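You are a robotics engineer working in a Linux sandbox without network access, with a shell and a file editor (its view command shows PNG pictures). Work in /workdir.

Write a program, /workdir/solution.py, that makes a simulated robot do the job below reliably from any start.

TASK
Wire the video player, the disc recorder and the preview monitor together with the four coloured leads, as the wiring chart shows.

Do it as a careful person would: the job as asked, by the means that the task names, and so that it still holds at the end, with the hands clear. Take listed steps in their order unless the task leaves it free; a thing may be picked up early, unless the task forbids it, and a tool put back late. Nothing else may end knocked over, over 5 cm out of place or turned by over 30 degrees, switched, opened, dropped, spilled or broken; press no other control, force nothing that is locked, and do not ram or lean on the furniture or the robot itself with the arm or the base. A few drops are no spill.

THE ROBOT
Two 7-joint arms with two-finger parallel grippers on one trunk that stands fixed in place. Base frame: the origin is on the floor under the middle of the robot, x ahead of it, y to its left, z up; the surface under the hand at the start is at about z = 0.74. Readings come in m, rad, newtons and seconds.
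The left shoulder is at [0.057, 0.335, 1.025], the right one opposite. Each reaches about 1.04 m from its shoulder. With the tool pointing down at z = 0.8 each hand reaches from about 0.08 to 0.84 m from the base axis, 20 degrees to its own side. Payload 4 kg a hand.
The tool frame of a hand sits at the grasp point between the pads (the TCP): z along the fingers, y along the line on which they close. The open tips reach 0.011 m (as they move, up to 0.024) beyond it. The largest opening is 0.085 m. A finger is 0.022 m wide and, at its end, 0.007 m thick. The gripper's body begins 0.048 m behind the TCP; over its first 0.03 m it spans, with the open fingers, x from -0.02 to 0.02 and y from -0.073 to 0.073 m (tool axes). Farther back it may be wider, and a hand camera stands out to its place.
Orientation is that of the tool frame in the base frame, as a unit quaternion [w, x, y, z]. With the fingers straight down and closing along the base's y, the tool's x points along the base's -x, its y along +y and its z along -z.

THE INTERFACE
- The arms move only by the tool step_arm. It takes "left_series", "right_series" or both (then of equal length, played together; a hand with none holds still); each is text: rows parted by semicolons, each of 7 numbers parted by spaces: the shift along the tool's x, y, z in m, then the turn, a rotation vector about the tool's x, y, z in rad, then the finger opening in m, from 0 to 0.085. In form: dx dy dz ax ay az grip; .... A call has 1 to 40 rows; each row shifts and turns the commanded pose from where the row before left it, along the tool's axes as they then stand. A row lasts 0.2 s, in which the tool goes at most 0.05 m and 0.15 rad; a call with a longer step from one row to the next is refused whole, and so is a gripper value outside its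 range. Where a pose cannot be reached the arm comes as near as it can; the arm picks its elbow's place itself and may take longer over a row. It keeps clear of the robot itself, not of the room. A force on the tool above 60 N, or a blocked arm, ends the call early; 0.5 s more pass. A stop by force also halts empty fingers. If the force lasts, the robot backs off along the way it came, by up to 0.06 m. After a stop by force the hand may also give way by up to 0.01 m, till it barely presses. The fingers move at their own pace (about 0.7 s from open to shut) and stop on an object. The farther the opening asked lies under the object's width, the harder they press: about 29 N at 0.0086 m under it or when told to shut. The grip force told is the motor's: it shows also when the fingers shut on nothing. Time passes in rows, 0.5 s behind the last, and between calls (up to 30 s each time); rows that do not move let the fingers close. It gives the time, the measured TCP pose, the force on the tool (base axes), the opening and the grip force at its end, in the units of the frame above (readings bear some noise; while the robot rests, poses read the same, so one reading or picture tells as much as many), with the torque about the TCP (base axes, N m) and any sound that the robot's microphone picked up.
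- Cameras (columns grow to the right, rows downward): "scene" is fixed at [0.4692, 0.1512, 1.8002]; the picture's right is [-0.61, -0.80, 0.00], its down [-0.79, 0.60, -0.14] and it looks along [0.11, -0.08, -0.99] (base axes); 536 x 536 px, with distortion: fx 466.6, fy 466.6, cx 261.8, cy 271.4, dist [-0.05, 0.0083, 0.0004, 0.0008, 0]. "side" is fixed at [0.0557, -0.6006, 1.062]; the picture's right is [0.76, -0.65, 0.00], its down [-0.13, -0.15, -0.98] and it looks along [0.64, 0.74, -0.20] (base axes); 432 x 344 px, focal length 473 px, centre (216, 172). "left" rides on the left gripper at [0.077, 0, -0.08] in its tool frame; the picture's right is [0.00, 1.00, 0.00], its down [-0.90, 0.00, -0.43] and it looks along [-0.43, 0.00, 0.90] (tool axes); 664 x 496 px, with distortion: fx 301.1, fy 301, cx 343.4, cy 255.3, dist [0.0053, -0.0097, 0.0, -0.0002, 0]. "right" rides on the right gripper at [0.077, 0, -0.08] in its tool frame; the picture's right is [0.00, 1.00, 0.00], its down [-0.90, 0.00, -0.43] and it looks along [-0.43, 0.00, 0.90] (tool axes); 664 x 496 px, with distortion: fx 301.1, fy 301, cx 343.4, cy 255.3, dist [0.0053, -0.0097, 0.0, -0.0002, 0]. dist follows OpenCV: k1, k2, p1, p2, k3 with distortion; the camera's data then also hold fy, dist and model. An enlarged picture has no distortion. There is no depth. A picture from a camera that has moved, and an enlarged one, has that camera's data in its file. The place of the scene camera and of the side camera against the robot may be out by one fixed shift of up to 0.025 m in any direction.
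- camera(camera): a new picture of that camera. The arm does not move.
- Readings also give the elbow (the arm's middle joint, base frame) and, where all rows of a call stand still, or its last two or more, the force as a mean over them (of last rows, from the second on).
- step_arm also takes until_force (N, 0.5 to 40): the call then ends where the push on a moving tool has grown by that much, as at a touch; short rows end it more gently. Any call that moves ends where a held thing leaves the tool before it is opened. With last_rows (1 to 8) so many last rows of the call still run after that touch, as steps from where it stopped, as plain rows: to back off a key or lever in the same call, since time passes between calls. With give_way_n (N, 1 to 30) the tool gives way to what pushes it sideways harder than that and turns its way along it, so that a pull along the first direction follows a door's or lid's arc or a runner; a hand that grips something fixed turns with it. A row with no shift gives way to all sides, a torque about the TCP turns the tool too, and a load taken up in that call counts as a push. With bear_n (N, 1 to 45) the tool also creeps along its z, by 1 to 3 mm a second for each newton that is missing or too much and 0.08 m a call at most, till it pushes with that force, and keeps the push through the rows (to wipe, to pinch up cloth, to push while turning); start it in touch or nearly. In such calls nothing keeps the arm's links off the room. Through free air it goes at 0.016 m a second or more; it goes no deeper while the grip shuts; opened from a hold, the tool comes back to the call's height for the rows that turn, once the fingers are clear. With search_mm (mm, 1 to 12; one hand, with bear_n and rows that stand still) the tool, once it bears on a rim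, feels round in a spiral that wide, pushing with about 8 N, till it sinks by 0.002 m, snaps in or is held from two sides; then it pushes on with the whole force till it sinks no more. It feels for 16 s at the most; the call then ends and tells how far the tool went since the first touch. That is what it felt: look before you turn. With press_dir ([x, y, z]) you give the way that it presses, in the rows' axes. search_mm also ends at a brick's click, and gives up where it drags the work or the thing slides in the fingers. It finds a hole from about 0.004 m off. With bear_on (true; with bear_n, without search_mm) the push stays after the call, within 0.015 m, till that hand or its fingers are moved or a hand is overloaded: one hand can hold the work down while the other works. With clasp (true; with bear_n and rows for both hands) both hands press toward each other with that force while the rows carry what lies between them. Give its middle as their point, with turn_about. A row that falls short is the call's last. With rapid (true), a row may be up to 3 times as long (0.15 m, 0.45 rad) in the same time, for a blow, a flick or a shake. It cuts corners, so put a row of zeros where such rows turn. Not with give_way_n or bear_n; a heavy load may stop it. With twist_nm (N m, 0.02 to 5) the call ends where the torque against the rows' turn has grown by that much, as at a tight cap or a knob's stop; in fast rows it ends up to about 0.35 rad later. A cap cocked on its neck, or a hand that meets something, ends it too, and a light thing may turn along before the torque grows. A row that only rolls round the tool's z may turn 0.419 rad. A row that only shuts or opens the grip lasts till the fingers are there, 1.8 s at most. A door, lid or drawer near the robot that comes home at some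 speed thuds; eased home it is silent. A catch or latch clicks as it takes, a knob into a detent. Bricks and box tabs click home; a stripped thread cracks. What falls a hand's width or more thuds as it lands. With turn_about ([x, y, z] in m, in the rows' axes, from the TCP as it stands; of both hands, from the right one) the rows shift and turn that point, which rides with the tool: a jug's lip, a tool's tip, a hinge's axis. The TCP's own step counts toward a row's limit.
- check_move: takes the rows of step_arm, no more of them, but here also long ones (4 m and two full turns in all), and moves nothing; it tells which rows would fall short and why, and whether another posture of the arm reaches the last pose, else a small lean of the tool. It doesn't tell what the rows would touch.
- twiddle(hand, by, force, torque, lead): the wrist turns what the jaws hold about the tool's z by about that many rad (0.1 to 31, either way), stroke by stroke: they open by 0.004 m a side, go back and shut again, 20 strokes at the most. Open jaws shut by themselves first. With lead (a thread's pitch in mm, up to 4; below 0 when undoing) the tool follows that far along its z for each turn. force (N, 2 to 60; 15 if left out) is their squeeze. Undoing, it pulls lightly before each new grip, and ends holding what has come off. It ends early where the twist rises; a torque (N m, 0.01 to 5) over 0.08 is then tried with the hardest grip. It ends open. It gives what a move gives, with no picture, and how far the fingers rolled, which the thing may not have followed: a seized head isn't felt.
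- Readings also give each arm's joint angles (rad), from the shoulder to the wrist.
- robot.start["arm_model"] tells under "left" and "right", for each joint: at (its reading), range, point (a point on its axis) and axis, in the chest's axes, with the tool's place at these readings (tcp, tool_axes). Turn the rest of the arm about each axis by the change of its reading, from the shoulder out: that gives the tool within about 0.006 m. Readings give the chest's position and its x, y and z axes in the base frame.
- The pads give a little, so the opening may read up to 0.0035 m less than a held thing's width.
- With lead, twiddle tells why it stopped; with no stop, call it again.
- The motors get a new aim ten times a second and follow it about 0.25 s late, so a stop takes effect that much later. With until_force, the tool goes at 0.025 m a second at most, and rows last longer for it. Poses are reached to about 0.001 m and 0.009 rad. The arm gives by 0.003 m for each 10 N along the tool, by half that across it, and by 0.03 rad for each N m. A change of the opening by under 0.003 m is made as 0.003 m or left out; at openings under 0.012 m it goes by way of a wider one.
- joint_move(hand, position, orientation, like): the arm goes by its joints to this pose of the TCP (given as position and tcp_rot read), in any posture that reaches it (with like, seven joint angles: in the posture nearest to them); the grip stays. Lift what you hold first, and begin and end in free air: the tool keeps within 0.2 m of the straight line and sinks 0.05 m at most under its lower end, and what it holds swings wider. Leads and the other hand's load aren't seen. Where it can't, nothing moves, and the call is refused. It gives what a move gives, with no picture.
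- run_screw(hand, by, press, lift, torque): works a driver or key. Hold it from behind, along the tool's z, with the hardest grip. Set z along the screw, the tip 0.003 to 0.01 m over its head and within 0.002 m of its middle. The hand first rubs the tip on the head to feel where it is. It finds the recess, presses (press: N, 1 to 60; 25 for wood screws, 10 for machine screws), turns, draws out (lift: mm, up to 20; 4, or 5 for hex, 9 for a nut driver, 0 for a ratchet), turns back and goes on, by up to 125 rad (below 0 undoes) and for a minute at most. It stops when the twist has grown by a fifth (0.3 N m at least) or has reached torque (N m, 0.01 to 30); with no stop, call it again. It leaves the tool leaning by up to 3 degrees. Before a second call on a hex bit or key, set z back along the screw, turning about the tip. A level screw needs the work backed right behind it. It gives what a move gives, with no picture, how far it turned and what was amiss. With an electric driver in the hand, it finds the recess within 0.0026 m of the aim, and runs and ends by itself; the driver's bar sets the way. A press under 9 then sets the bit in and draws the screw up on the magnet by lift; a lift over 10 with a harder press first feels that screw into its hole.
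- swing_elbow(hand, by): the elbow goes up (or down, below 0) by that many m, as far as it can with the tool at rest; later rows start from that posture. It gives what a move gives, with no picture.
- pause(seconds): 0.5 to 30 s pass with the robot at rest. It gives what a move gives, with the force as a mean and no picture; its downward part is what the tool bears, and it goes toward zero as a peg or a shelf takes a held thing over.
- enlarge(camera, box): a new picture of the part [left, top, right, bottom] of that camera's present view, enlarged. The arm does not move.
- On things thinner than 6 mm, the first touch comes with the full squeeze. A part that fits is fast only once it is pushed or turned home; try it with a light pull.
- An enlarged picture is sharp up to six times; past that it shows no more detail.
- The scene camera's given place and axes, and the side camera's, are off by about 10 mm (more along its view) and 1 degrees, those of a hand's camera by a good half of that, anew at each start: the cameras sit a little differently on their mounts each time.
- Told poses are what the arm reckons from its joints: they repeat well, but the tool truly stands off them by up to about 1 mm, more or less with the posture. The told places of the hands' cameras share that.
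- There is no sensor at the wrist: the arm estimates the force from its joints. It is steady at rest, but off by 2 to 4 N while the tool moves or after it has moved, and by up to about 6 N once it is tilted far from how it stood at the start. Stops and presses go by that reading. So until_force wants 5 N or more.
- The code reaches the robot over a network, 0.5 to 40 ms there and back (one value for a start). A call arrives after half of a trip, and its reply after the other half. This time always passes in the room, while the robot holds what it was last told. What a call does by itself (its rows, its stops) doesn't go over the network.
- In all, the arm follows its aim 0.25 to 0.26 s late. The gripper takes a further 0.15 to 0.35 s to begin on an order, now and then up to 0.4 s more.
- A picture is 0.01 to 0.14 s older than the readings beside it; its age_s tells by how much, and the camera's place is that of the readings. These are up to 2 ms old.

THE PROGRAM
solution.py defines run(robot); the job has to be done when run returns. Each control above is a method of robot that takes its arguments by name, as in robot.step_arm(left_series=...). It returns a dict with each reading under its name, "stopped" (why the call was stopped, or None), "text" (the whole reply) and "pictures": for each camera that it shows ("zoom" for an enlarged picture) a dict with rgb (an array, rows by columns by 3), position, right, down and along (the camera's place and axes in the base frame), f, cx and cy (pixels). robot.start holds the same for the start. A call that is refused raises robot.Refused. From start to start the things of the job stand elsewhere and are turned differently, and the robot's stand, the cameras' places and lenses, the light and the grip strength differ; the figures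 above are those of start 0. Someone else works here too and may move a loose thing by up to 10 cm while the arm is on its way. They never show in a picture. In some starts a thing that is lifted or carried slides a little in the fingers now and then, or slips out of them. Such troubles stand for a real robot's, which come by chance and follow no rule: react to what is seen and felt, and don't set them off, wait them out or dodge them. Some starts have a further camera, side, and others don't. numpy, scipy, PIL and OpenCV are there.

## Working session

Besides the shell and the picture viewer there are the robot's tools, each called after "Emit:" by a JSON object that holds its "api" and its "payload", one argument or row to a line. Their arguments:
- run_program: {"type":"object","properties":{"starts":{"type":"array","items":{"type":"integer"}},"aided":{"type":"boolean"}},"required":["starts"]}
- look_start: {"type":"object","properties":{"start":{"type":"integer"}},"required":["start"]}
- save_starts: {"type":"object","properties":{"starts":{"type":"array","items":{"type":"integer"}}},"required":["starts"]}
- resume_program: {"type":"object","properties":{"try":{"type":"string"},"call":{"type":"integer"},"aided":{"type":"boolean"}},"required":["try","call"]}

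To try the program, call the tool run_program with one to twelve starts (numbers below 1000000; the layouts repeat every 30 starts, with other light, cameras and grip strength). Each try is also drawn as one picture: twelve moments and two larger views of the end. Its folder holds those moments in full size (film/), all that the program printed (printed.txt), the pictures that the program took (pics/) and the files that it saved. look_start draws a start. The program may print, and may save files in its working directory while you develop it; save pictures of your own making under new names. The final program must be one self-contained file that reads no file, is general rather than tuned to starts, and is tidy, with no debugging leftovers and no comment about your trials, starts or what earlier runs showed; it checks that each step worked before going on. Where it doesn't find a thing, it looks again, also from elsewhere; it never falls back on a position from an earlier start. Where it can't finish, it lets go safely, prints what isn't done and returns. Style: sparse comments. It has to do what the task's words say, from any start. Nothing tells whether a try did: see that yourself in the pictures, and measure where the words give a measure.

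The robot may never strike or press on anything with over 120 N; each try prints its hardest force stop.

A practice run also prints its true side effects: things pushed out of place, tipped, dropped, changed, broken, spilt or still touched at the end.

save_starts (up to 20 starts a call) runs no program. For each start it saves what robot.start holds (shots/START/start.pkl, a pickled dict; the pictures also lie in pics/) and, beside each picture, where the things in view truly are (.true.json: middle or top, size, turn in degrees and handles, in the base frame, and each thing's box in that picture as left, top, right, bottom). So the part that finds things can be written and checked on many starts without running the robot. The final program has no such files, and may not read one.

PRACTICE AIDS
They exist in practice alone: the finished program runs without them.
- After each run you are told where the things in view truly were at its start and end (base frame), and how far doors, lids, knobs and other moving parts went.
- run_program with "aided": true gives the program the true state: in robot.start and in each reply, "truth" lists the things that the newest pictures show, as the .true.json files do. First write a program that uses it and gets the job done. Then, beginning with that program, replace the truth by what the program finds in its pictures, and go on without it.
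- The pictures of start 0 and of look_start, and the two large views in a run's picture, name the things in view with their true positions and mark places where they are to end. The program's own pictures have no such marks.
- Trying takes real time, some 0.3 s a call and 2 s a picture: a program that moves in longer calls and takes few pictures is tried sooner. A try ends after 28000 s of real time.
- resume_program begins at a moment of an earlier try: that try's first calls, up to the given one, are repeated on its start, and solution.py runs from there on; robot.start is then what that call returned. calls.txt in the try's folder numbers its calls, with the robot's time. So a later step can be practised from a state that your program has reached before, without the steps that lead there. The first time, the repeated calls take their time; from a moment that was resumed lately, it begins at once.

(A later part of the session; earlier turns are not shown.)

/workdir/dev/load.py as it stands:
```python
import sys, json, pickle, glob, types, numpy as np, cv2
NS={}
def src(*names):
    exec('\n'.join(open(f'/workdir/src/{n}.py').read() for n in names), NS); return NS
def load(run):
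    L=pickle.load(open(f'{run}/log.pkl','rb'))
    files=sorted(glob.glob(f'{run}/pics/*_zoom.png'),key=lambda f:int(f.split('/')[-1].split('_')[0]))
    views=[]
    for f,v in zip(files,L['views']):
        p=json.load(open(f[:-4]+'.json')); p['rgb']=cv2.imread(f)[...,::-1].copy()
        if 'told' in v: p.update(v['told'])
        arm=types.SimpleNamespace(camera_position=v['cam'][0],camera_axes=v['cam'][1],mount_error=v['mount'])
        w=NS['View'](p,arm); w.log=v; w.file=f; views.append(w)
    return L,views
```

```bash
cd /workdir; cat src/d_plan.py
```

```text
# The nearly shut hand as balls (x, y, z, radius) in the tool frame.
HAND = np.array([(0, 0, -0.10, 0.04), (0, 0, -0.15, 0.047), (0, 0, -0.20, 0.047), (0, 0, -0.26, 0.05),
                 (0.085, 0, -0.095, 0.024)]
                + [(x, side * y, z, radius) for side in (1, -1) for x, y, z, radius in (
                    (0, 0.010, 0.012, 0.011), (0, 0.018, -0.015, 0.015), (0, 0.034, -0.05, 0.02),
                    (-0.046, 0.01, -0.097, 0.015), (0.06, 0.03, -0.155, 0.025))])
PAD_CORNER = np.array([0.011, 0.0, 0.0237])
OPENING = 0.022
HOVER = 0.07
CORD_LENGTH = 0.37
CORD_SPAN = 0.33
# How far the table reaches in front of the units, at the least.
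TABLE_ROOM = 0.31


@dataclass(eq=False)
class Sighting:
    """A loose plug, or if not distinct the place where its cord is lost from sight."""
    plug: Plug
    plan: Plan
    distinct: bool
    all_plans: list

    @cached_property
    def crowding(self):
        slant = self.plan.slant(self.plug) + 0.02
        steeper = [plan for plan in self.all_plans if plan.slant(self.plug) < slant]
        return {colour: max(clutter(self.plug, plan, colour, 0.0095 if plan is self.plan else 0.013)
                            for plan in steeper) for colour in WIRING}

    @cached_property
    def pinning(self):
        return {colour: self.plan.pinning(self.plug, colour) for colour in WIRING if colour != self.plug.colour}


@dataclass
class Move:
    """Takes a plug, or its cord, and brings it into a socket or to a better place on the table."""
    cost: float
    arm: Arm
    plug: Plug
    grasp: Pose
    release: Pose
    socket: tuple = None
    by_cord: bool = False

    @property
    def kind(self):
        return self.arm.side, self.socket, self.by_cord


def grasp_of(plug, tilt, backwards=False, rise=0.0015):
    """The pose that holds the plug's rear half, so that the fingers stay short of the panel."""
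    yaw = plug.yaw + np.pi * backwards
    corner = plug.centre - (0.010 if backwards else 0.012) * heading(yaw)
    corner[2] += rise - PLUG_RADIUS
    return Pose.placing(PAD_CORNER, corner, yaw, tilt)


def carrying(grasp, plug, goal, roll=0.0):
    """The pose in which the plug, taken with that grasp, lies at the goal."""
    held = grasp.axes.T @ (plug.centre - grasp.position)
    return Pose.placing(held, goal.centre, grasp.yaw + goal.yaw - plug.yaw, grasp.tilt, roll)


def clutter(plug, plan, colour, own_width):
    """How much cord of that colour lies where the fingers come down; from 1 on they would meet it."""
    along, across = ((plan.points[colour] - plug.centre) @ plug.axes[:, :2]).T
    near = (np.abs(across) > own_width) | (colour != plug.colour)
    under = near & (np.abs(along + 0.009) < 0.009) & (np.abs(across) < 0.019)
    beside = near & (np.abs(along + 0.004) < 0.018) & (np.abs(across) < 0.022)
    across_it = near & (np.abs(along + 0.004) < 0.018) & (np.abs(across) < 0.004)
    return min(under.sum() / 4 + beside.sum() / 60 + across_it.sum() / 5, 2.0)


def course(a, b):
    """About where a lead's cord comes to lie between its two plugs."""
    t = np.linspace(0, 1, 60)[:, None]
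    for handle in np.arange(0.04, 0.3, 0.01):
        curve = ((1 - t) ** 3 * a.point(-TIP) + 3 * t * (1 - t) ** 2 * a.point(-TIP - handle)
                 + t ** 3 * b.point(-TIP) + 3 * t ** 2 * (1 - t) * b.point(-TIP - handle))
        if np.linalg.norm(np.diff(curve, axis=0), axis=1).sum() > CORD_LENGTH:
            break
    return curve


def covering(points, plug):
    """From 0 to 1, how far a cord through these points would be in the way of taking the plug."""
    axis = plug.point(np.array([[0.01], [-0.01], [-0.03], [-0.05], [-0.075], [-0.1]]))
    gaps = np.linalg.norm((axis[:, None] - points)[..., :2], axis=2).min(1, initial=1.0)
    return (np.interp(gaps, (0.015, 0.045), (1, 0)) * [0.8, 1, 1, 0.9, 0.7, 0.4]).max()


class Bench:
    """What is known of the units and the plugs, and the choice of the next move."""

    def __init__(self, arms):
        self.arms = arms
        self.units = {}
        self.seated = {}
        self.tried = []
        self.phantoms = []

    def open_sockets(self, colour):
        return [socket for socket in WIRING[colour] if socket not in self.seated]

    def seat(self, socket, colour):
        unit = self.units[socket[0]]
        return Plug(colour, unit.socket(socket[1:]) - SEAT * heading(unit.yaw), turn(UP * unit.yaw))

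    def hidden(self):
        """The solids that hide the table or could be taken for loose plugs."""
        solids = [unit.corners(0.008) for unit in self.units.values()]
        box = np.array([(a, b, c) for a in (-0.03, 0.013) for b in (-0.011, 0.011) for c in (-0.01, 0.01)])
        for socket, colour in self.seated.items():
            plug = self.seat(socket, colour)
            solids.append(plug.centre + box @ plug.axes.T)
        return solids

    def room(self, point):
        return min(unit.distance(point) for unit in self.units.values())

    def sightings(self, colour, plans, by_cord):
        """The likeliest loose plugs of that colour, as (score, sighting); by_cord adds the ends of cords."""
        count = len(self.open_sockets(colour))
        found = [(match - 0.2 * plan.slant(plug), plug, plan, True)
                 for plan in plans for match, plug in plan.plugs[colour]
                 if all(other.colour != colour or np.linalg.norm(other.centre - plug.centre) > 0.012
                        for other in self.phantoms)]
        for plan in plans if by_cord else ():
            tails = [self.seat(socket, colour).point(-TIP) for socket in WIRING[colour]]
            tails = [plan.view.on_plane(plan.view.project(tail), LEVEL, UP) for tail in tails]
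            found += [(length, end, plan, False) for length, end in plan.cord_ends(colour)
                      if all(np.linalg.norm(end.centre - tail) > 0.03 for tail in tails)]
        found = distinct([(score - (self.room(plug.centre) > TABLE_ROOM), plug, *rest) for score, plug, *rest in found])
        return [(score, Sighting(*rest, plans)) for score, *rest in found[:count]]

    def clearance(self, pose):
        centres = pose.position + HAND[:, :3] @ pose.axes.T
        gaps = [unit.distance(centres) for unit in self.units.values()]
        for socket, colour in self.seated.items():
            axis = self.seat(socket, colour).point(np.array([[0.005], [-0.01], [-0.025]]))
            gaps.append(np.linalg.norm(centres[:, None] - axis, axis=2).min(1) - PLUG_RADIUS)
        return (np.array(gaps) - HAND[:, 3]).min() if gaps else 1.0

    def route(self, arm, goal, start=None):
        """Waypoints to the goal, as low as keeps the hand off the leads and the units."""
        start = start or arm.pose
        margin = min(0.02, self.clearance(start), self.clearance(goal)) - 0.002
        for height in TABLE_Z + np.array([0.09, 0.13, 0.18, 0.24]):
            poses = [end.shifted(UP * max(0, height - end.position[2])) for end in (start, goal)] + [goal]
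            if all(self.clearance(pose) > margin for pose in arm.path(poses, 0.03, 0.25, start)):
                break
        return poses

    def lean(self, socket):
        """How far to roll the hand about the plug's axis, so that it gets past a unit close beside the socket."""
        unit, gaps = self.units[socket[0]], {}
        for roll in (0, 0.2, -0.2, 0.35, -0.35, 0.5, -0.5):
            pose = Pose.placing(PAD_CORNER, unit.socket(socket[1:]), unit.yaw, 0.49, roll)
            way = [pose.withdrawn(back, up) for back, up in ((0.025, 0), (0.045, 0), (0.065, 0), (0.065, 0.03))]
            centres = np.array([step.position + HAND[:, :3] @ step.axes.T for step in way])
            gaps[roll] = min((other.distance(centres) - HAND[:, 3]).min()
                             for other in self.units.values() if other is not unit)
            if gaps[roll] > 0.01:
                break
        return max(gaps, key=gaps.get)

    def look_pose(self, seat_pose, socket, side=1):
        """Above and a little beside the socket, from where the camera sees it past the plug in the hand."""
        unit = self.units[socket[0]]
        side *= np.sign(np.mean(list(SOCKETS[unit.name].values())) - SOCKETS[unit.name][socket[1:]])
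        return seat_pose.shifted(0.065 * UP - 0.04 * heading(unit.yaw) + side * 0.022 * leftward(unit.yaw))

    def effort(self, arm, *poses):
        """What it costs the arm to take these poses; infinite if the hand would touch something."""
        strain = max(arm.strain(pose) for pose in poses)
        if strain > 1.6:
            return np.inf
        gap = min(self.clearance(pose) for pose in poses)
        return np.inf if gap < 0.003 else 0.5 * strain + (strain > 1) + 100 * max(0, 0.006 - gap)

    def insertions(self, plug, socket):
        seat, roll = self.seat(socket, plug.colour), self.lean(socket)
        for tilt in np.radians([22, 28]):
            grasp = grasp_of(plug, tilt)
            release = carrying(grasp, plug, seat, roll)
            for arm in self.arms:
                cost = self.effort(arm, grasp, grasp.shifted(HOVER * UP), release) + 0.1 * tilt
                if cost < np.inf:
                    yield Move(cost + np.linalg.norm(seat.centre - plug.centre), arm, plug, grasp, release, socket)

    def anchor_distance(self, colour, point):
        """How far the point is from the lead's seated end, if it has one."""
        return max((np.linalg.norm(self.seat(socket, colour).point(-TIP) - point)
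                    for socket in WIRING[colour] if socket in self.seated), default=0.0)

    def prospect(self, plug, socket, plans):
        """How bad a place on the table is for a plug that is to go into the socket."""
        room = self.room(plug.centre)
        if not 0.07 < room < 0.28 or self.anchor_distance(plug.colour, plug.point(-TIP)) > CORD_SPAN:
            return np.inf
        others = [points for plan in plans for colour, points in plan.points.items() if colour != plug.colour]
        distance = np.linalg.norm(self.seat(socket, plug.colour).centre - plug.centre)
        onward = min((move.cost for move in self.insertions(plug, socket)), default=2 + 5 * distance)
        return 3 * covering(np.concatenate(others)[::3], plug) + 100 * max(0, room - 0.245) + onward

    def relays(self, plug, socket, plans):
        """Ways to lay the plug down where it can be taken better."""
        seat, goals = self.seat(socket, plug.colour), []
        for back, aside, bend in product((0.10, 0.14, 0.18), np.arange(-0.28, 0.29, 0.04), (0, 0.8, -0.8, 1.6, -1.6)):
            goal = seat.moved(np.array([-back, aside, TABLE_Z + PLUG_RADIUS - SOCKET_Z, 0, bend]))
            swing = abs(wrap(goal.yaw - plug.yaw))
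            goals.append((self.prospect(goal, socket, plans) + 0.2 * abs(bend) + 0.3 * swing, goal))
        for arm, backwards, tilt in product(self.arms, (False, True), np.radians([5, 22])):
            grasp = grasp_of(plug, tilt, backwards)
            effort = self.effort(arm, grasp, grasp.shifted(HOVER * UP)) + 0.2 * backwards
            moves = []
            for cost, goal in goals:
                if cost + effort < np.inf:
                    release = carrying(grasp, plug, goal).shifted(0.003 * UP)
                    moves.append(Move(cost + effort + self.effort(arm, release), arm, plug, grasp, release))
            yield from sorted(moves, key=lambda move: move.cost)[:2]

    def snags(self, colour, start, end, plans):
        """A price for sweeping the fingers through other cords, high for those that are fast at both ends."""
        way, price = unit_vector(end - start), 0.0
        for other in WIRING.keys() - {colour}:
            offsets = np.concatenate([plan.points[other] for plan in plans]) - start
            along, across = offsets @ way, offsets @ np.cross(UP, way)
            if ((along > 0.005) & (along < np.linalg.norm(end - start) + 0.012) & (np.abs(across) < 0.017)).sum() > 8:
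                price += 1 if self.open_sockets(other) else 6
        return price

    def drags(self, sighting, socket, plans):
        """Ways to draw the plug into the open by its cord."""
        plug, plan, moves = sighting.plug, sighting.plan, []
        overhang = 0.08 * (self.room(plug.centre) > TABLE_ROOM)
        loose = len(self.open_sockets(plug.colour)) == 2
        for place in plan.cord(plug, 18, beneath=0.75)[1::2]:
            trail = np.linalg.norm(place.centre - plug.centre) + overhang
            cost = 3 * sum(clutter(place, plan, colour, 0.006) for colour in WIRING) + 5 * trail
            grasps = [(self.effort(arm, grasp, grasp.shifted(HOVER * UP)), arm, grasp) for arm in self.arms
                      for grasp in (grasp_of(place, 0.05, backwards, 0.0) for backwards in (False, True))]
            effort, arm, grasp = min(grasps, key=lambda option: option[0])
            if effort == np.inf or self.room(place.centre) > TABLE_ROOM:
                continue
            for length, bend in product((0.05, 0.09, 0.13, 0.18, 0.25), (0, 0.6, -0.6, 1.2, -1.2)):
                end = place.centre - length * heading(place.yaw + bend)
                way = unit_vector(plug.centre - end)
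                axes = turn(UP * np.arctan2(way[1], way[0]))
                release = carrying(grasp, place, Plug(plug.colour, end + 0.005 * UP, axes))
                if self.anchor_distance(plug.colour, end) < CORD_SPAN - trail and self.room(end) < 0.33:
                    outcome = self.prospect(Plug(plug.colour, end + trail * way, axes), socket, plans)
                    risk = self.snags(plug.colour, place.centre, end, plans) + 3 * max(0, length - 0.13)
                    risk += loose * np.interp(self.room(end), (0.22, 0.32), (0, 3))
                    total = cost + effort + outcome + risk + self.effort(arm, release)
                    moves.append(Move(total, arm, place, grasp, release, by_cord=True))
        return sorted(moves, key=lambda move: move.cost)[:6]

    def tangle(self, sighting, socket, sightings):
        """A price for what happens to the lead's other plug: crossed by the cord, looped in or drawn off the table."""
        plug = sighting.plug
        seats = {end: self.seat(end, plug.colour).centre for end in WIRING[plug.colour]}
        outward = unit_vector(2 * seats[socket] - sum(seats.values()))
        for other in sightings:
            if other.plug.colour == plug.colour and other is not sighting:
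                side = np.sign((plug.centre - other.plug.centre) @ outward)
                span = (seats[socket] - other.plug.centre) @ outward
                fall = np.interp(self.room(other.plug.centre), (0.19, 0.24), (0, 4)) * (abs(span) > 0.18)
                return fall + (side < 0) + np.interp(side * span, (-0.015, 0.03, 0.08), (5, 0.8, 0))
        return 0.0

    def outlooks(self, sockets):
        """For each sighting, what the other plugs will cost after it, as cords come to lie on them."""
        @cache
        def hindrance(colour, moved, sighting):
            loose = [other.plug for other in sockets if other.plug.colour == colour and other not in moved]
            filled = [end for end in WIRING[colour] if end in self.seated] + [sockets[other] for other in moved]
            ends = loose + [self.seat(end, colour) for end in filled]
            if moved and len(ends) == 2:
                share = covering(course(*ends), sighting.plug)
            else:
                share = min(1, sighting.crowding[colour] + sighting.pinning[colour])
            return share * (2 if loose else 3)

        @cache
        def remainder(moved):
            leads = {colour: frozenset(other for other in moved if other.plug.colour == colour) for colour in WIRING}
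            loose = [sighting for sighting in sockets if sighting not in moved]
            # A plug is harder to draw free once its lead's other end is in.
            anchored = {sighting.plug.colour for sighting in moved} | set(self.seated.values())
            costs = [self.tangle(sighting, sockets[sighting], loose) + remainder(moved | {sighting})
                     + sum(hindrance(colour, leads[colour], sighting) for colour in sighting.pinning)
                     * (2 if sighting.plug.colour in anchored else 1) for sighting in loose]
            return min(costs, default=0) + 0.15 * len({sighting.plug.colour for sighting in loose})

        return {sighting: remainder(frozenset([sighting])) for sighting in sockets}

    def repeats(self, move):
        return sum(1 if kind == move.kind else 0.5 for colour, centre, kind in self.tried
                   if colour == move.plug.colour and np.linalg.norm(centre - move.plug.centre) < 0.02)

    def moves(self, sightings, plans):
        """The moves on offer, the best first."""
        tangles = {sighting: {socket: self.tangle(sighting, socket, sightings)
                              for socket in self.open_sockets(sighting.plug.colour)} for sighting in sightings}
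        sockets = {sighting: min(prices, key=prices.get) for sighting, prices in tangles.items()}
        offers = []
        for sighting, outlook in self.outlooks(sockets).items():
            plug, best, crowd = sighting.plug, sockets[sighting], sum(sighting.crowding.values())
            offers.append((outlook + 2.5 + tangles[sighting][best], partial(self.drags, sighting, best, plans)))
            if sighting.distinct:
                price = outlook + crowd + 5 * (crowd >= 1) + sum(
                    share * (2 if self.open_sockets(colour) else 6) for colour, share in sighting.pinning.items())
                offers.append((price + 0.7 + tangles[sighting][best], partial(self.relays, plug, best, plans)))
                offers += [(price + tangle, partial(self.insertions, plug, socket))
                           for socket, tangle in tangles[sighting].items()]
        ready = []
        for price, offer in [*sorted(offers, key=lambda pair: pair[0]), (1000, list)]:
            while ready and ready[0].cost <= price:
                yield ready.pop(0)
            for move in offer():
                move.cost += price + 2 * self.repeats(move)
                ready.append(move)
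            ready.sort(key=lambda move: move.cost)
```

```bash
cd /workdir; cat src/e_job.py
```

```text
PARKING = (0.42, 0.42, 1.04)
HOME_GAP = 0.003
# Each as bearing, and the hand's place ahead, aside and up.
SEARCH_VIEWS = ((0, 0.40, 0.22, 1.05), (0.7, 0.43, 0.08, 1.10), (-0.7, 0.43, 0.08, 1.10),
                (0, 0.46, 0.30, 1.08), (0.35, 0.40, 0.15, 1.08), (-0.35, 0.40, 0.15, 1.08))
# Each as yaw, tilt, distance and rise.
CALIBRATION_VIEWS = ((0, 0.3, 0.31, 0), (0.55, 0.4, 0.19, 0.15), (0, 0.75, 0.21, 0.1), (0, 0.25, 0.18, 0.15),
                     (-0.55, 0.4, 0.19, 0.15))


class Job:
    def __init__(self, robot):
        self.robot = robot
        self.arms = [Arm(robot, side) for side in ("left", "right")]
        self.bench = Bench(self.arms)
        self.last_place = np.array([0.5, 0.0, TABLE_Z])
        self.taken_at = None
        self.pushes = Counter()
        self.snapped = set()
        self.unsure = False
        self.faults = {socket: colour for colour in WIRING for socket in WIRING[colour]}

    # Getting about

    def travel(self, arm, pose):
        if arm.move(*self.bench.route(arm, pose), slack=0.0035):
            arm.go(*self.bench.route(arm, pose))

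    def carry(self, arm, pose):
        """Takes the plug in the hand to the pose, slowly and only as long as no cord is pulled taut."""
        for _ in range(2):
            stopped = arm.move(*self.bench.route(arm, pose), until_force=10)
            arm.check_grip()
            if not stopped:
                return
        self.unsure = True
        raise Setback(f"the {arm.side} hand was held back: {stopped}")

    def lift_off(self, arm):
        """Opens the fingers and rises; a cord that has caught on them is given slack, so that it drops."""
        arm.set_grip(OPENING)
        for _ in range(4):
            if not arm.move(arm.pose.shifted(max(0, TABLE_Z + 0.15 - arm.pose.position[2]) * UP), until_force=7):
                return
            slack = arm.pose.shifted(0.04 * heading(self.bench.units["recorder"].yaw) - 0.01 * UP)
            if self.bench.clearance(slack) > 0.005 and slack.position[2] > TABLE_Z + 0.04:
                arm.move(slack, until_force=7)

    def park(self, arm):
        pose = Pose(np.array(PARKING) * [1, arm.sign, 1], 0, -0.17)
        stopped = not arm.parked and arm.move(*self.bench.route(arm, pose))
        if stopped and arm.pose.position[2] < 0.97:
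            arm.move(arm.pose.shifted((1.0 - arm.pose.position[2]) * UP))
        if stopped or arm.twisted or abs(arm.reading("joint angles")[6] - POSTURE[6]) > 1:
            if arm.pose.position[2] > 0.95:
                arm.take_posture(pose)
        arm.parked = np.linalg.norm(arm.pose.position - pose.position) < 0.05

    def use(self, arm):
        for other in self.arms:
            if other is not arm:
                self.park(other)
                if not other.parked:
                    raise Setback(f"the {other.side} hand cannot make room")
        if arm.twisted:
            self.park(arm)

    def bring(self, *poses):
        """Takes the hand that suits best to one of the poses, each given as a function of the arm."""
        options = [(arm.strain(pose(arm)) + 0.3 * arm.parked + 0.2 * rank, arm, pose(arm))
                   for arm in self.bench.arms for rank, pose in enumerate(poses)]
        for cost, arm, pose in sorted(options, key=lambda option: option[0]):
            if cost < 2.5 and self.bench.clearance(pose) > 0.003:
                self.use(arm)
                if arm.reaches(self.bench.route(arm, pose)):
                    self.travel(arm, pose)
                    return arm
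        return None

    # The units

    def find_units(self):
        sightings = []
        for bearing, ahead, aside, height in SEARCH_VIEWS:
            for arm in self.arms:
                if bearing * arm.sign >= 0:
                    self.use(arm)
                    place = turn(UP * bearing) @ [ahead, arm.sign * aside, height]
                    arm.move(*self.bench.route(arm, Pose(place, bearing, 0.52)))
                    for left in (0, 140, 280, 420):
                        view = arm.picture([left, 130, left + 244, 312])
                        places = [(ring.kind, ring_place(ring), view.origin) for ring in find_rings(view)]
                        sightings += [place for place in places if place[1] is not None]
            units = arrange_units(sightings)
            if units:
                self.bench.units = units
                return
        raise Setback("the three units were not found")

    def calibrate(self, arm):
        """Finds how the camera sits on the hand, from several views of one panel."""
        def poses(name):
            unit = self.bench.units[name]
            return [arm.facing(unit.sockets().mean(0), unit.yaw + yaw, *rest) for yaw, *rest in CALIBRATION_VIEWS]

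        for name in sorted(("recorder", "player"), key=lambda name: sum(map(arm.strain, poses(name)))):
            usable, sights = [index for index, pose in enumerate(poses(name)) if arm.strain(pose) < 1.6], []
            for index in usable if len(usable) >= 4 else ():
                unit, pose = self.bench.units[name], poses(name)[index]
                self.use(arm)
                if self.bench.clearance(pose) > 0.018 and arm.reaches(self.bench.route(arm, pose)):
                    self.travel(arm, pose)
                    rings = rings_of(unit, arm.look_at(unit.sockets(), 0.025))
                    if len(rings) >= 3:
                        sights.append(rings)
                        self.bench.units[name] = aligned(unit, rings)
            if len(sights) >= 4:
                unit, error, miss = fit_unit(self.bench.units[name], sum(sights, []), arm.mount_error)
                if miss < 0.0005:
                    self.bench.units[name], arm.mount_error = unit, error
                    return True
        return False

    def locate(self, arm, name, points, tolerance=0.0):
        """Measures a unit anew from where the hand is; gives the sockets seen empty and how far it has moved."""
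        before = self.bench.units[name]
        rings = rings_of(before, arm.look_at(points, 0.022 + tolerance), 0.03 + tolerance)
        if rings:
            unit, _, miss = fit_unit(aligned(before, rings), rings)
            if miss < 0.0004 + 0.004 * tolerance:
                self.bench.units[name] = unit
                shift = np.linalg.norm(unit.sockets() - before.sockets(), axis=1).max()
                return [(name, *ring.kind) for ring in rings], shift
        return [], 0.0

    def measure_unit(self, name):
        """Looks at a unit's whole panel, and further round if it is not there; gives the sockets seen empty."""
        tolerance = 0.0
        for aside in (0, 0.25, -0.25, 0):
            middle, yaw = self.bench.units[name].sockets().mean(0), self.bench.units[name].yaw
            arm = self.bring(*(lambda arm, angles=angles: arm.facing(middle, *angles, 0.27, 0.1)
                               for angles in product((yaw + aside, yaw), (0.5, 0.75))))
            empty, shift = self.locate(arm, name, self.bench.units[name].sockets(), tolerance) if arm else ([], 0.0)
            if empty and shift < 0.015 and not tolerance:
                return empty
            tolerance = 0.0 if empty else 0.09
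        return []

    # Choosing

    def survey(self):
        """Looks over the table in front of the units until all loose plugs are found."""
        bench, plans = self.bench, []
        colours = [colour for colour in WIRING if bench.open_sockets(colour)]
        units = sorted(bench.units.values(), key=lambda unit: np.linalg.norm(unit.origin - self.last_place))
        for index, ((back, lefts), unit) in enumerate(product(((0.15, [137]), (0.24, [0, 274])), units)):
            spot = unit.origin - back * heading(unit.yaw) + (TABLE_Z - SOCKET_Z) * UP
            arm = self.bring(*(lambda arm, tilt=tilt: arm.facing(spot, unit.yaw, tilt, 0.42, 0.3) for tilt in (0, 0.3)))
            for left in lefts if arm else ():
                plans.append(Plan(arm.picture([left, 14, left + 390, 305]), bench.hidden()))
            found = [entry for colour in colours for entry in bench.sightings(colour, plans, index > 2)]
            if sum(score > 0 for score, _ in found) == 2 * len(WIRING) - len(bench.seated):
                break
        return [sighting for _, sighting in found], plans

    def next_move(self):
        bench = self.bench
        for move in islice(bench.moves(*self.survey()), 24):
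            self.use(move.arm)
            hover = move.grasp.shifted(HOVER * UP)
            above = bench.look_pose(move.release, move.socket) if move.socket else move.release.shifted(0.04 * UP)
            if move.arm.reaches([*bench.route(move.arm, hover), move.grasp, hover, above, move.release]):
                return move
        return None

    # Handling a plug

    def sight_plug(self, arm, plug):
        """Measures a plug on the table from close by."""
        view = arm.look_at(plug.centre, 0.05)
        guesses = [found for _, found in Plan(view, self.bench.hidden()).find_plugs(plug.colour)
                   if np.linalg.norm(found.centre - plug.centre) < 0.015]
        fits = [fit_plug(view, guess, [0.004, 0.004, 0.0007, 0.008, 0.15]) for guess in [*guesses, plug]]
        found, quality = max(fits, key=lambda fit: fit[1])
        if quality < 0.5 or abs(wrap(found.yaw - plug.yaw)) > 0.3:
            self.bench.phantoms += [] if guesses else [plug]
            raise Setback(f"the {plug.colour} plug is not where it was")
        found.centre[2] = TABLE_Z + PLUG_RADIUS + max(0, found.centre[2] - TABLE_Z - PLUG_RADIUS - 0.002)
        return found

    def sight_cord(self, arm, place):
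        """Sets the place on the nearest cord of its colour, as seen from above."""
        offsets = np.arange(-0.025, 0.0251, 0.0005)
        plan = Plan(arm.look_at(place.centre, 0.05), self.bench.hidden())
        hits = offsets[plan.covers(place.colour, place.centre + offsets[:, None] * place.axes[:, 1]) > 0.5]
        if len(hits) < 4:
            raise Setback(f"the {place.colour} cord is not where it was")
        aside = hits[np.abs(hits - hits[np.abs(hits).argmin()]) < 0.007].mean()
        return place.moved(np.array([0, aside, 0, 0, 0]))

    def take(self, arm, plug, grasp, widths=PLUG_GRIP):
        """Comes down on the plug and grips it; gives it in the tool's frame."""
        arm.go(grasp.withdrawn(0, 0.02), stride=0.025)
        if arm.move(grasp.withdrawn(0, 0.004), stride=0.004, until_force=10) or arm.move(grasp, slack=0.005):
            raise Setback(f"something lies under the fingers at the {plug.colour} lead")
        self.taken_at = grasp
        width = arm.set_grip(0.0)
        if not widths[0] < width < widths[1]:
            arm.set_grip(OPENING)
            raise Setback(f"the fingers shut on {1000 * width:.1f} mm instead of the {plug.colour} lead")
        held = plug.relative_to(*arm.measured())
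        held = held.moved(np.array([0, 0, 0, 0, -np.arcsin(held.axes[1, 0]) * np.sign(held.axes[1, 1])]))
        held.centre[1] = 0
        return held

    def pick(self, move):
        arm = move.arm
        arm.grip = OPENING
        self.travel(arm, move.grasp.shifted(HOVER * UP))
        if move.by_cord:
            place = self.sight_cord(arm, move.plug)
            if np.linalg.norm(place.centre - move.plug.centre) > 0.006:
                arm.go(carrying(move.grasp, move.plug, place).shifted(HOVER * UP))
                place = self.sight_cord(arm, place)
            return self.take(arm, place, carrying(move.grasp, move.plug, place), CORD_GRIP)
        plug = self.sight_plug(arm, move.plug)
        return self.take(arm, plug, carrying(move.grasp, move.plug, plug))

    def recheck(self, arm, held):
        """Measures how the plug sits in the fingers now; gives it with the quality of the fit."""
        view = arm.look_at(held.carried(*arm.measured()).point(np.array([[-0.03], [0.03]])), 0.012)
        expected = held.carried(view.tool_position, view.tool_axes)
        between_pads = (-0.0125, 0.0105)
        fits = [fit_plug(view, expected, [0.0015, 0.002, 0.001, 0.008, 0.01], between_pads)]
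        if fits[0][1] < 0.75:
            for along, pitch in product((-0.004, 0, 0.004), (-0.15, 0, 0.15)):
                found, quality = fit_plug(view, expected, [0.003, 0.002, 0.002, 0.1, 0.01], between_pads,
                                          (along, 0, 0, pitch, 0))
                fits.append((found, quality - 0.1))
        found, quality = max(fits, key=lambda fit: fit[1])
        return found.relative_to(view.tool_position, view.tool_axes), quality

    def lined_up(self, held, socket, depth):
        """The pose that has the held plug in line with the socket and its tip so far in."""
        unit, axis = self.bench.units[socket[0]], held.axes[:, 0]
        target = unit.socket(socket[1:]) + depth * heading(unit.yaw)
        angles = unit.yaw - np.arcsin(axis[1]), np.arctan2(axis[2], -axis[0]), self.bench.lean(socket)
        return Pose.placing(held.point(TIP), target, *angles)

    def tip_offset(self, arm, held, socket):
        """Where the held plug's tip is from the socket: inwards, to the left and up."""
        unit = self.bench.units[socket[0]]
        return (held.carried(*arm.measured()).point(TIP) - unit.socket(socket[1:])) @ turn(UP * unit.yaw)

    def check_hold(self, arm, held, above):
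        """Measures the plug in the hand against the table, some way back from the pose."""
        fits = []
        for back, tilt in ((0.08, 0.0), (0.11, 0.2), (0.09, above.tilt)):
            pose = Pose(above.position - back * heading(above.yaw), above.yaw, tilt)
            if len(fits) < 2 and arm.reaches(self.bench.route(arm, pose)):
                self.carry(arm, pose)
                fits.append(self.recheck(arm, held))
                if fits[-1][1] > 0.65:
                    break
        found, quality = max(fits or [self.recheck(arm, held)], key=lambda fit: fit[1])
        if quality < 0.45 or np.linalg.norm(found.point(TIP) - held.point(TIP)) > 0.007:
            raise Setback(f"the {held.colour} plug has slid in the fingers")
        return found

    def aim_at(self, arm, held, socket):
        """Brings the plug above its socket and measures both; gives the plug as it is held."""
        bench = self.bench
        held = self.check_hold(arm, held, bench.look_pose(self.lined_up(held, socket, TIP - SEAT), socket))
        for side in (1, 1.6, -1.6):
            unit = bench.units[socket[0]]
            near = unit.sockets()[np.linalg.norm(unit.sockets() - unit.socket(socket[1:]), axis=1) < 0.085]
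            self.carry(arm, bench.look_pose(self.lined_up(held, socket, TIP - SEAT), socket, side))
            empty, shift = self.locate(arm, unit.name, near)
            if socket in empty and shift < 0.01:
                later, quality = self.recheck(arm, held)
                return later if quality > 0.75 else held
        self.unsure = True
        raise Setback(f"the {unit.name}'s socket is not where it was")

    def enter(self, arm, held, socket):
        """Sets the pin into the hole, by feel if it meets the rim; gives the force reading from before it touched."""
        frame, trim = turn(UP * self.bench.units[socket[0]].yaw), np.zeros(3)
        arm.go(self.lined_up(held, socket, -0.024).withdrawn(0.002, 0.05), stride=0.02)
        for depth, stride, gain in ((-0.024, 0.02, 0.8), (-0.015, 0.005, 0.8), (-0.007, 0.005, 0.5)):
            arm.go(self.lined_up(held, socket, depth).shifted(trim), stride=stride)
            arm.check_grip()
            trim -= gain * frame[:, 1:] @ self.tip_offset(arm, held, socket)[1:]
        rest = arm.reading("ft_force")
        arm.move(self.lined_up(held, socket, 0.009).shifted(trim), stride=0.002, slack=0.03)
        if self.tip_offset(arm, held, socket)[0] < 0.0031:
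            arm.move(self.lined_up(held, socket, -0.002).shifted(trim), stride=0.004, slack=0.03)
            arm.feel(frame[:, 0])
            if self.tip_offset(arm, held, socket)[0] < 0.0035:
                arm.move(arm.pose.shifted(-0.025 * frame[:, 0]), stride=0.005)
                raise Setback(f"the {held.colour} plug does not find its socket")
        arm.check_grip()
        return rest

    def push_home(self, arm, held, socket, gap, rest):
        """Pushes the plug in by small steps until it snaps. Rocked, it takes less force than would shift the unit."""
        frame = turn(UP * self.bench.units[socket[0]].yaw)
        start, pin = arm.measured()[0], held.point(TIP - 0.007)
        arm.heard = ""
        for _ in range(16):
            force, travel = (arm.reading("ft_force") - rest) @ frame, (arm.measured()[0] - start) @ frame[:, 0]
            if "snap" in arm.heard or force[0] < -22 or travel > max(gap, 0.004) + 0.004:
                break
            pose = arm.pose.shifted(frame @ [0.0025 if force[0] > -7 else 0.0015, *0.0003 * force[1:].clip(-4, 4)])
            pivot = pose.position + pose.axes @ pin
            rocking = [Pose.placing(pin, pivot, pose.yaw + yaw, pose.tilt + tilt, pose.roll)
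                       for yaw, tilt in ((0, 0.04), (0.045, 0), (0, -0.04), (-0.045, 0), (0, 0)) if force[0] < -7]
            if arm.move(pose, *rocking, slack=0.04):
                break
        if "snap" in arm.heard:
            self.snapped.add(socket)
            arm.move(arm.pose.shifted(np.interp(-force[0], (5, 11), (0.004, 0)) * frame[:, 0]), slack=0.04)
        arm.move(replace(arm.pose, position=arm.measured()[0]), stride=0.005, slack=0.04)
        arm.set_grip(OPENING)
        arm.move(arm.pose.withdrawn(0.006, 0.02), arm.pose.withdrawn(0.02, HOVER), stride=0.02)

    def sight_seat(self, arm, socket, colour):
        """The plug in the socket and how far it is from home, or None if no plug is seen there."""
        seat = self.bench.seat(socket, colour)
        view = arm.look_at(seat.centre, 0.035)
        fits = []
        for aside, out in product((0, 0.003, -0.003), (0, 0.005, 0.009)):
            guess = seat.moved(np.array([-out, aside, 0, 0, 0]))
            fits.append(fit_plug(view, guess, [0.003, 0.003, 0.001, 0.008, 0.03], (0.008, 1)))
            if fits[-1][1] > 0.85:
                break
        plug, quality = max(fits, key=lambda fit: fit[1])
        return (plug, seat_gap(view, plug)) if quality > 0.5 else (None, np.inf)

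    def is_home(self, socket, gap):
        return gap < (HOME_GAP if socket in self.snapped else HOME_GAP / 2)

    def plug_in(self, arm, held, socket):
        held = self.aim_at(arm, held, socket)
        self.unsure = True
        self.snapped.discard(socket)
        rest = self.enter(arm, held, socket)
        self.push_home(arm, held, socket, TIP - SEAT - self.tip_offset(arm, held, socket)[0], rest)
        plug, gap = self.sight_seat(arm, socket, held.colour)
        if plug:
            self.bench.seated[socket] = held.colour
            shift = np.linalg.norm((plug.centre - self.bench.seat(socket, held.colour).centre)[:2])
            self.unsure = shift > 0.003 or not self.is_home(socket, gap)

    def push_again(self, arm, plug, socket, gap):
        self.pushes[socket] += 1
        self.unsure = True
        grasp = carrying(grasp_of(plug, 0.49), plug, plug, self.bench.lean(socket))
        arm.grip = OPENING
        arm.go(grasp.withdrawn(0, 0.05))
        held = self.take(arm, plug, grasp)
        self.push_home(arm, held, socket, gap, arm.reading("ft_force"))

    def perform(self, move):
        arm = move.arm
        self.last_place = move.plug.centre
        self.bench.tried.append((move.plug.colour, move.plug.centre, move.kind))
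        held = self.pick(move)
        if move.socket:
            return self.plug_in(arm, held, move.socket)
        if move.by_cord:
            arm.move(arm.pose.shifted(0.01 * UP), move.release, stride=0.005, until_force=8)
        else:
            self.carry(arm, move.release.shifted(0.02 * UP))
            arm.move(move.release, stride=0.005, until_force=8)
        self.lift_off(arm)

    def let_go(self):
        """Lays a plug that is still held back where it was taken, and lifts the hand."""
        for arm in self.arms:
            if arm.grip == 0 and arm.reading("grip_width") > PLUG_GRIP[0]:
                arm.move(*self.bench.route(arm, self.taken_at.shifted(0.02 * UP)), until_force=10)
                drop = arm.pose.position[2] - self.taken_at.position[2] - 0.004
                arm.move(arm.pose.shifted(-drop * UP), stride=0.005, until_force=8)
            if arm.grip == 0 or arm.pose.position[2] < TABLE_Z + 0.09:
                self.lift_off(arm)

    # The whole job

    def inspect(self):
        """Measures the units anew, looks at every plug that is in a socket and pushes home one that stands out."""
        bench = self.bench
        self.faults = {socket: colour for colour in WIRING for socket in WIRING[colour]}
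        empty = [socket for name in SOCKETS for socket in self.measure_unit(name)]
        if not {"player", "recorder"} <= {socket[0] for socket in empty}:
            raise Setback("the player or the recorder is not where it was")
        bench.seated = {socket: colour for socket, colour in bench.seated.items() if socket not in empty}
        self.unsure = False
        for socket, colour in sorted(self.faults.items(), key=lambda item: -bench.seat(*item).centre[1]):
            if socket in empty:
                continue
            bench.seated.pop(socket, None)
            for tilt, back in ((0.45, 0.02), (0.6, 0.05)):
                seat = bench.seat(socket, colour)
                arm = self.bring(lambda arm: grasp_of(seat, tilt).shifted(HOVER * UP - back * heading(seat.yaw)))
                plug, gap = self.sight_seat(arm, socket, colour) if arm else (None, np.inf)
                if self.is_home(socket, gap):
                    del self.faults[socket]
                    break
            if plug and socket in self.faults and self.pushes[socket] < 4:
                self.push_again(arm, plug, socket, gap)
            if plug:
                bench.seated[socket] = colour

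    def prepare(self):
        for arm in sorted(self.arms, key=lambda arm: -arm.sign * arm.pose.position[1]):
            self.park(arm)
        self.find_units()
        self.bench.arms = [arm for arm in self.arms[::-1] if self.calibrate(arm)]
        if not self.bench.arms:
            self.bench.arms = self.arms
            raise Setback("no hand camera could be calibrated")
        if not all(map(self.measure_unit, SOCKETS)):
            raise Setback("a unit's sockets were not seen")

    def work(self):
        ready, idle = False, 0
        for rounds_left in range(60, 0, -1):
            try:
                if not ready:
                    self.prepare()
                    ready = True
                done = len(self.bench.seated) == 2 * len(WIRING) or rounds_left < 4
                move = None if done or self.unsure else self.next_move()
                if move:
                    self.perform(move)
                    continue
                idle += not self.unsure
                self.inspect()
                if not self.unsure and (not self.faults or idle > 3):
                    break
            except (Setback, self.robot.Refused) as setback:
                print("Trying again:", setback)
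                self.let_go()
        for arm in self.arms:
            self.park(arm)


def run(robot):
    job = Job(robot)
    job.work()
    for (unit, group, ring), colour in job.faults.items():
        print(f"Not done: the {colour} lead is not home in the {unit}'s {ring} {group.upper()} socket.")
    if not job.faults:
        print("All four leads are plugged in.")
```

```bash
cd /workdir; ls runs | tail -5; cat dev/n.sh; dev/n.sh 033_start77 385 505 170
```

```text
032_start71
032_start72
033_start73
033_start77
033_start84
#!/bin/sh
# n.sh run from to : compact notes
awk -v a=${2:-0} -v b=${3:-99999} '{c=substr($0,2,4)+0; if(c>=a&&c<=b)print}' /workdir/runs/$1/notes.txt | sed -e 's/ err \[.*//' -e 's/the force on the tool changed by as much.*/force/' -e 's/np.float64//' -e 's/array//' -e 's/  */ /g' | cut -c1-${4:-190}
[390 493s] survey 5 views: w?(0.54,0.24,38,c2.0,r1.0)
[391 493s] MOVE left white [0.48 0.16] 92.0 tilt 2.9 -> ('drag', ([0.44, 0.14]), (45.8)) cost 12.22
[393 498s] PRINT Trying again: the white cord is not where it was
[406 511s] survey 5 views: w?(0.54,0.24,38,c2.0,r1.0)
[407 511s] MOVE left white [0.48 0.16] 90.3 tilt 2.9 -> ('drag', ([0.43, 0.14]), (44.4)) cost 14.21
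[409 516s] PRINT Trying again: the white cord is not where it was
[422 528s] survey 5 views: w?(0.54,0.24,36,c2.0,r1.0)
[423 528s] MOVE left white [0.49 0.14] 112.0 tilt 2.9 -> ('drag', ([0.45, 0.1 ]), (58.0)) cost 14.32
[425 534s] PRINT Trying again: the white cord is not where it was
[438 547s] survey 5 views: w?(0.54,0.24,38,c2.0,r1.0)
[439 547s] MOVE left white [0.49 0.14] 110.3 tilt 2.9 -> ('drag', ([0.45, 0.1 ]), (57.3)) cost 16.31
[441 552s] PRINT Trying again: the white cord is not where it was
[454 566s] survey 5 views: w?(0.54,0.25,44,c2.0,r1.0)
[455 566s] MOVE left white [0.49 0.2 ] 44.0 tilt 2.9 -> ('drag', ([0.44, 0.22]), (12.7)) cost 15.08
[462 575s] PRINT Trying again: the fingers shut on 5.2 mm instead of the white lead
[467 584s] survey 1 views: w(0.52,0.24,45,c2.0)
[468 584s] MOVE left white [0.46 0.18] 55.0 tilt 2.9 -> ('drag', ([ 0.46, -0. ]), (75.3)) cost 4.79
[474 591s] picked c [-0.3 0. 20.9] tilt 3.2 yaw 0.0 w 1.9 F 28.0 [-0. -1. 6.] 
[480 609s] survey 1 views: w(0.47,0.11,80)
[481 609s] MOVE left white [0.47 0.11] 80.0 tilt 22.0 -> ('player', 'out', 'white') cost 0.31
[487 617s] picked c [-1.4 0. 25.1] tilt 21.7 yaw 0.0 w 11.8 F 28.2 [-1. 0. 1.] q 1.00/2
[490 630s] held c [-0.8 1.7 25.4] tilt 21.7 yaw 0.4 w 12.6 q 0.69/10
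[492 635s] unit player 1 rings; moved [-0.6 0.2 1. ] 0.0 z 780.0 miss 0.0
[493 635s] held c [-1. 1.8 24.6] tilt 21.6 yaw -0.0 w 11.8 q 0.88/1
[493 635s] MISAIM [ 1.2 -1.8]
[498 641s] enter [-4.9 0.3 -0.1] [ 5.2 -0.7 -1.7] F [-11.7 -0.2 2.5]
```

```bash
cd /workdir; cat dev/shim.py; cat dev/t_plan.py; cat dev/show.py
```

```text
# ---- development shim
import pickle, time, sys, traceback, builtins
LOG = []; _F = open('notes.txt', 'w'); _T0 = time.time(); _S = dict(clock=0, calls=0, truth=[])
np.set_printoptions(suppress=True, linewidth=200, precision=4)
def note(*a):
    builtins.print(f"[{_S['calls']:3d} {_S['clock']:5.0f}s]", *a, file=_F, flush=True)
def print(*a):
    note('PRINT', *a)
    if not str(a[0]).startswith('Trying'): builtins.print(*a)
def mm(v): return np.round(np.asarray(v, float) * 1e3, 1)
def dg(v): return np.round(np.degrees(v), 1)
class _Robot:
    def __init__(s, r): s._r = r; s.start = r.start; s.Refused = r.Refused
    def __getattr__(s, n):
        f = getattr(s._r, n)
        def g(**k):
            _S['calls'] += 1
            try: r = f(**k)
            except s.Refused as e:
                note('REFUSED', n, e); raise
            _S['clock'] = r.get('clock', _S['clock']); _S['reply'] = r
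            if n == 'check_move' and 'fall short' in r['text']: note('  check', list(k)[0], r['text'][:230].replace('\n', ' '))
            if n == 'step_arm' and 'out of reach' in r['text']: note('  SHORT', [l[:150] for l in r['text'].splitlines() if 'out of reach' in l])
            if n != 'check_move' and (r.get('stopped') or 'heard' in r['text']):
                (r.get('stopped') or 'heard: snap' not in r['text']) and note('  ', n, 'stopped:', str(r.get('stopped'))[:90], [l for l in r['text'].splitlines() if l.startswith('heard')])
            for side in ('left', 'right'):
                if side + '_elbow' in r and r[side + '_elbow'][2] < 1.0: note('LOW ELBOW', side, r[side + '_elbow'])
            return r
        return g
def _logged(self, box):
    reply = self.robot.enlarge(camera=self.side, box=[int(v) for v in box])
    p = reply["pictures"]["zoom"]
    view = View(p, self)
    f = sys._getframe(1)
    if f.f_code.co_name == 'look_at': f = f.f_back
    LOG.append(dict(tag=f.f_code.co_name, side=self.side, mount=self.mount_error.copy(), truth=reply.get('truth'), call=_S['calls'],
                    told={k: np.array(p[k]) for k in ('position', 'right', 'down', 'along')},
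                    cam=(self.camera_position, self.camera_axes), box=list(box), notes={},
                    units={k: (u.origin, u.yaw) for k, u in _S['job'].bench.units.items()}, seated=dict(_S['job'].bench.seated)))
    _S['truth'] = reply.get('truth') or []
    return view
Arm.picture = _logged
def _true(plug):
    T = [t for t in _S['truth'] if t['name'].startswith(plug.colour) and 'plug' in t['name']]
    if not T: return ''
    t = min(T, key=lambda t: np.linalg.norm(plug.centre - t['centre']))
    return f"err {mm((plug.centre - t['centre']) @ plug.axes)} tilt {t['tilt']}"
def _wrap(owner, name, after=None, before=None):
    f = owner[name] if isinstance(owner, dict) else getattr(owner, name)
    def g(*a, **k):
        if before: before(*a, **k)
        r = f(*a, **k)
        if after: after(r, *a, **k)
        return r
    if isinstance(owner, dict): owner[name] = g
    else: setattr(owner, name, g)
def _held(h): return None if h is None else f"c {mm(h.centre)} tilt {dg(np.arctan2(h.axes[2,0], -h.axes[0,0]))} yaw {dg(h.axes[1,0])}"
def _fit(r, view, plug, spread, *a):
    LOG[-1]['notes'].setdefault('fits', []).append((plug.colour, plug.centre, plug.axes, r[0].centre, r[0].axes, r[1]))
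def _bestfit():
    fits = LOG[-1]['notes'].get('fits')
    if not fits: return ''
    b = max(fits, key=lambda f: f[5]); return f"q {b[5]:.2f}/{len(fits)} " + _true(Plug(b[0], b[3], b[4]))
_wrap(globals(), 'fit_plug', _fit)
_wrap(globals(), 'fit_unit', lambda r, u, rings, *a: note('  unit', u.name, len(rings), 'rings; moved', mm((r[0].origin - u.origin) @ turn(UP * u.yaw)), dg(r[0].yaw - u.yaw), 'z', mm(r[0].origin[2]), 'miss', mm(r[2]), *([dg(r[1][:3]), mm(r[1][3:])] if len(r[1]) else [])))
_wrap(Job, 'survey', lambda r, s: note('survey', len(r[1]), 'views:', ' '.join(f"{x.plug.colour[0]}{'' if x.distinct else '?'}({x.plug.centre[0]:.2f},{x.plug.centre[1]:.2f},{np.degrees(x.plug.yaw):.0f}" + (f",c{sum(x.crowding.values()):.1f}" if sum(x.crowding.values()) > .3 else '') + ''.join(f",{c[0]}{v:.1f}" for c, v in x.pinning.items() if v) + ')' for x in r[0])))
_wrap(Arm, 'feel', lambda r, s, d: note('  FEEL'))
_wrap(Arm, 'take_posture', lambda r, s, p: note('  posture', s.side, r))
_wrap(Job, 'inspect', None, lambda s: note('INSPECT', 'unsure' * bool(s.unsure)))
_wrap(Job, 'perform', None, lambda s, m: note('MOVE', m.arm.side, m.plug.colour, m.plug.centre[:2].round(2), dg(m.plug.yaw), 'tilt', dg(m.grasp.tilt), '->', m.socket or ('drag' if m.by_cord else 'relay', m.release.position[:2].round(2), dg(m.release.yaw)), f'cost {m.cost:.2f}'))
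_wrap(Job, 'pick', lambda r, s, m: note('  picked', _held(r), 'w', mm(m.arm.reading('grip_width')), 'F', m.arm.reading('grip_force'), m.arm.reading('ft_force').round(0), _bestfit()))
_wrap(Job, 'recheck', lambda r, s, a, h: note('  held  ', _held(r[0]), 'w', mm(a.reading('grip_width')), _bestfit()))
_TIPS = []
_wrap(Job, 'tip_offset', lambda r, s, a, h, k: _TIPS.append((r, a.reading('ft_force') @ turn(UP * s.bench.units[k[0]].yaw), 'snap' in a.heard)))
def _entered(r, s, a, h, k):
    note('  enter', *[mm(t[0]) for t in _TIPS[2:]], 'F', (_TIPS[-1][1] - _TIPS[2][1]).round(1)); _TIPS.clear()
_wrap(Job, 'enter', _entered, lambda *a: _TIPS.clear())
_PUSH = []
_wrap(Arm, 'move', lambda r, a, *p, **k: k.get('slack') == 0.04 and _PUSH.append((a.measured()[0], a.reading('ft_force'), 'snap' in a.heard, len(p) > 1)))
def _pushed(r, s, a, h, k, gap, rest):
    d = heading(s.bench.units[k[0]].yaw)
    note('  push', mm(gap), ' '.join(f"{(t[0]-_S['p0'])@d*1e3:.1f}/{(rest-t[1])@d:.0f}{'r'*t[3]}{'*'*t[2]}" for t in _PUSH[:-1]), 'SNAP' if 'snap' in a.heard else 'NO SNAP'); _TIPS.clear(); _PUSH.clear()
def _unused(r, s, a, h, k, rest):
    f0 = rest @ turn(UP * s.bench.units[k[0]].yaw)
    note('  push', ' '.join(f"{t[0][0]*1e3:.1f}/{f0[0]-t[1][0]:.0f}{'*'*t[2]}" for t in _TIPS), 'side', (_TIPS[-1][1] - f0)[1:].round(1) if _TIPS else '', 'SNAP' if 'snap' in a.heard else 'NO SNAP'); _TIPS.clear()
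_wrap(Job, 'push_home', _pushed, lambda s, a, *r: _S.update(p0=a.measured()[0]))
_wrap(Job, 'sight_seat', lambda r, s, a, k, c: note('  gap', *k, mm(r[1]), r[0] and mm((r[0].centre - s.bench.seat(k, c).centre) @ r[0].axes), _bestfit()))
_init = Job.__init__
def _init2(s, robot): _S['job'] = s; _init(s, robot)
Job.__init__ = _init2
_run = run
def run(robot):
    try: _run(_Robot(robot))
    except Exception: note(traceback.format_exc()); raise
    finally:
        note('END seated', len(_S['job'].bench.seated), f'real {time.time() - _T0:.0f}s')
        pickle.dump(dict(views=LOG), open('log.pkl', 'wb'))
# t_plan.py scale run:call ... : replays the choice after the survey that ended at that call
import sys,time; sys.path.insert(0,'/workdir/dev')
from t_mask import *
class FakeArm(Arm):
    def __init__(s,side):
        s.side=side; s.sign=1 if side=='left' else -1; s.shoulder=np.array([0.057,0.335*s.sign,1.025])
def surveys(V):
    out=[];cur=[]
    for v in V:
        if v.log['tag']=='survey': cur.append(v)
        elif cur: out.append(cur); cur=[]
    return out+([cur] if cur else [])
def sketch(b,plans,S,moves):
    r=b.units['recorder']; P=lambda p:(((p-r.origin)@turn(UP*r.yaw))[...,1::-1]*-700+[400,40]).astype(np.int32)
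    im=np.full((300,700,3),70,np.uint8); T=lambda p:tuple(map(int,P(p)))
    for u in b.units.values(): cv2.fillConvexPoly(im,cv2.convexHull(P(u.corners())),(20,20,20))
    for p in plans:
        for c,pts in p.points.items():
            q=P(pts); q=q[(q>=0).all(1)&(q<[700,300]).all(1)]; im[q[:,1],q[:,0]]=COL[c]
    for c in COL:
        e=[b.seat(k,c) for k in WIRING[c] if k in b.seated]
        if e and len(e:=e+[s.plug for s in S if s.plug.colour==c])==2:
            for q in P(course(*e))[::3]: cv2.circle(im,tuple(map(int,q)),1,tuple(int(x*.7) for x in COL[c]),-1)
    for s in S:
        cv2.arrowedLine(im,T(s.plug.centre),T(s.plug.point(0.03)),(0,255,0) if s.distinct else (255,0,255),1)
        t=''.join(f"{c[0]}{v:.1f}" for c,v in s.pinning.items() if v); k=sum(s.crowding.values())
        cv2.putText(im,t+(f" c{k:.1f}" if k>.3 else ''),T(s.plug.point(0.035)),0,0.4,(0,255,255),1)
    for m in moves[:1]: cv2.arrowedLine(im,T(m.grasp.position),T(m.release.position),(255,128,0) if m.by_cord else (0,255,255),1,tipLength=0.08)
    im[0]=im[:,0]=0; return im
if __name__=='__main__':
    ims=[]
    for a in sys.argv[2:]:
        run,*calls=a.split(':'); L,V=load('runs/'+run)
        for G in surveys(V):
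            if calls and not any(G[0].log['call']<=int(c)<=G[-1].log['call'] for c in calls): continue
            if calls: G=[v for v in G if v.log['call']<=max(int(c) for c in calls if int(c)<=G[-1].log['call'])][-9:]
            b=bench_of(G[0]); b.arms=[FakeArm('left'),FakeArm('right')]; t=time.time()
            plans=[Plan(v,b.hidden()) for v in G[:9]]
            S=[s for c in COL if b.open_sockets(c) for _,s in b.sightings(c,plans,True)]; t1=time.time()
            M=list(islice(b.moves(S,plans),1)); im=sketch(b,plans,S,M)
            cv2.putText(im,f"{run[4:]} {G[-1].log['call']} n{len(plans)} {t1-t:.1f}s {time.time()-t1:.1f}s "+(f"{M[0].cost:.1f} {M[0].arm.side}" if M else ''),(5,292),0,0.5,(255,0,255),1); ims.append(im)
    mont(ims[:16],2,'dev/v.png',float(sys.argv[1]))
# usage: show.py run cols scale sel [crop]   sel: tag or call numbers
import sys; sys.path.insert(0,'/workdir/dev')
from load import *; from mont import mont
N=src('a_base','b_units','c_plugs'); globals().update({k:v for k,v in N.items() if not k.startswith('__')})
ims=[]
for run in sys.argv[1].split(','):
  L,V=load('runs/'+run); sel=sys.argv[4].split(',')
  for v in V:
    if v.log['tag'] in sel or str(v.log['call']) in sel:
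        im=v.rgb.copy(); fits=v.log['notes'].get('fits'); txt=f"{v.log['call']} {v.log['tag']}"
        if fits and 'raw' not in sel:
            b=max(fits,key=lambda f:f[5]); f=Plug(b[0],b[3],b[4]); loc=outline(v,f)[0]; txt+=f' {b[5]:.2f}'
            for x in v.project(f.centre+loc@f.axes.T): cv2.circle(im,tuple(int(a) for a in np.round(x*16)),20,(0,255,0),-1,cv2.LINE_AA,4)
        if len(sys.argv)>5: im=np.ascontiguousarray(im[:,182:482])
        cv2.putText(im,txt,(5,25),0,0.8,(255,0,255),2); ims.append(im)
mont(ims[:24],int(sys.argv[2]),'dev/v.png',float(sys.argv[3]))
```

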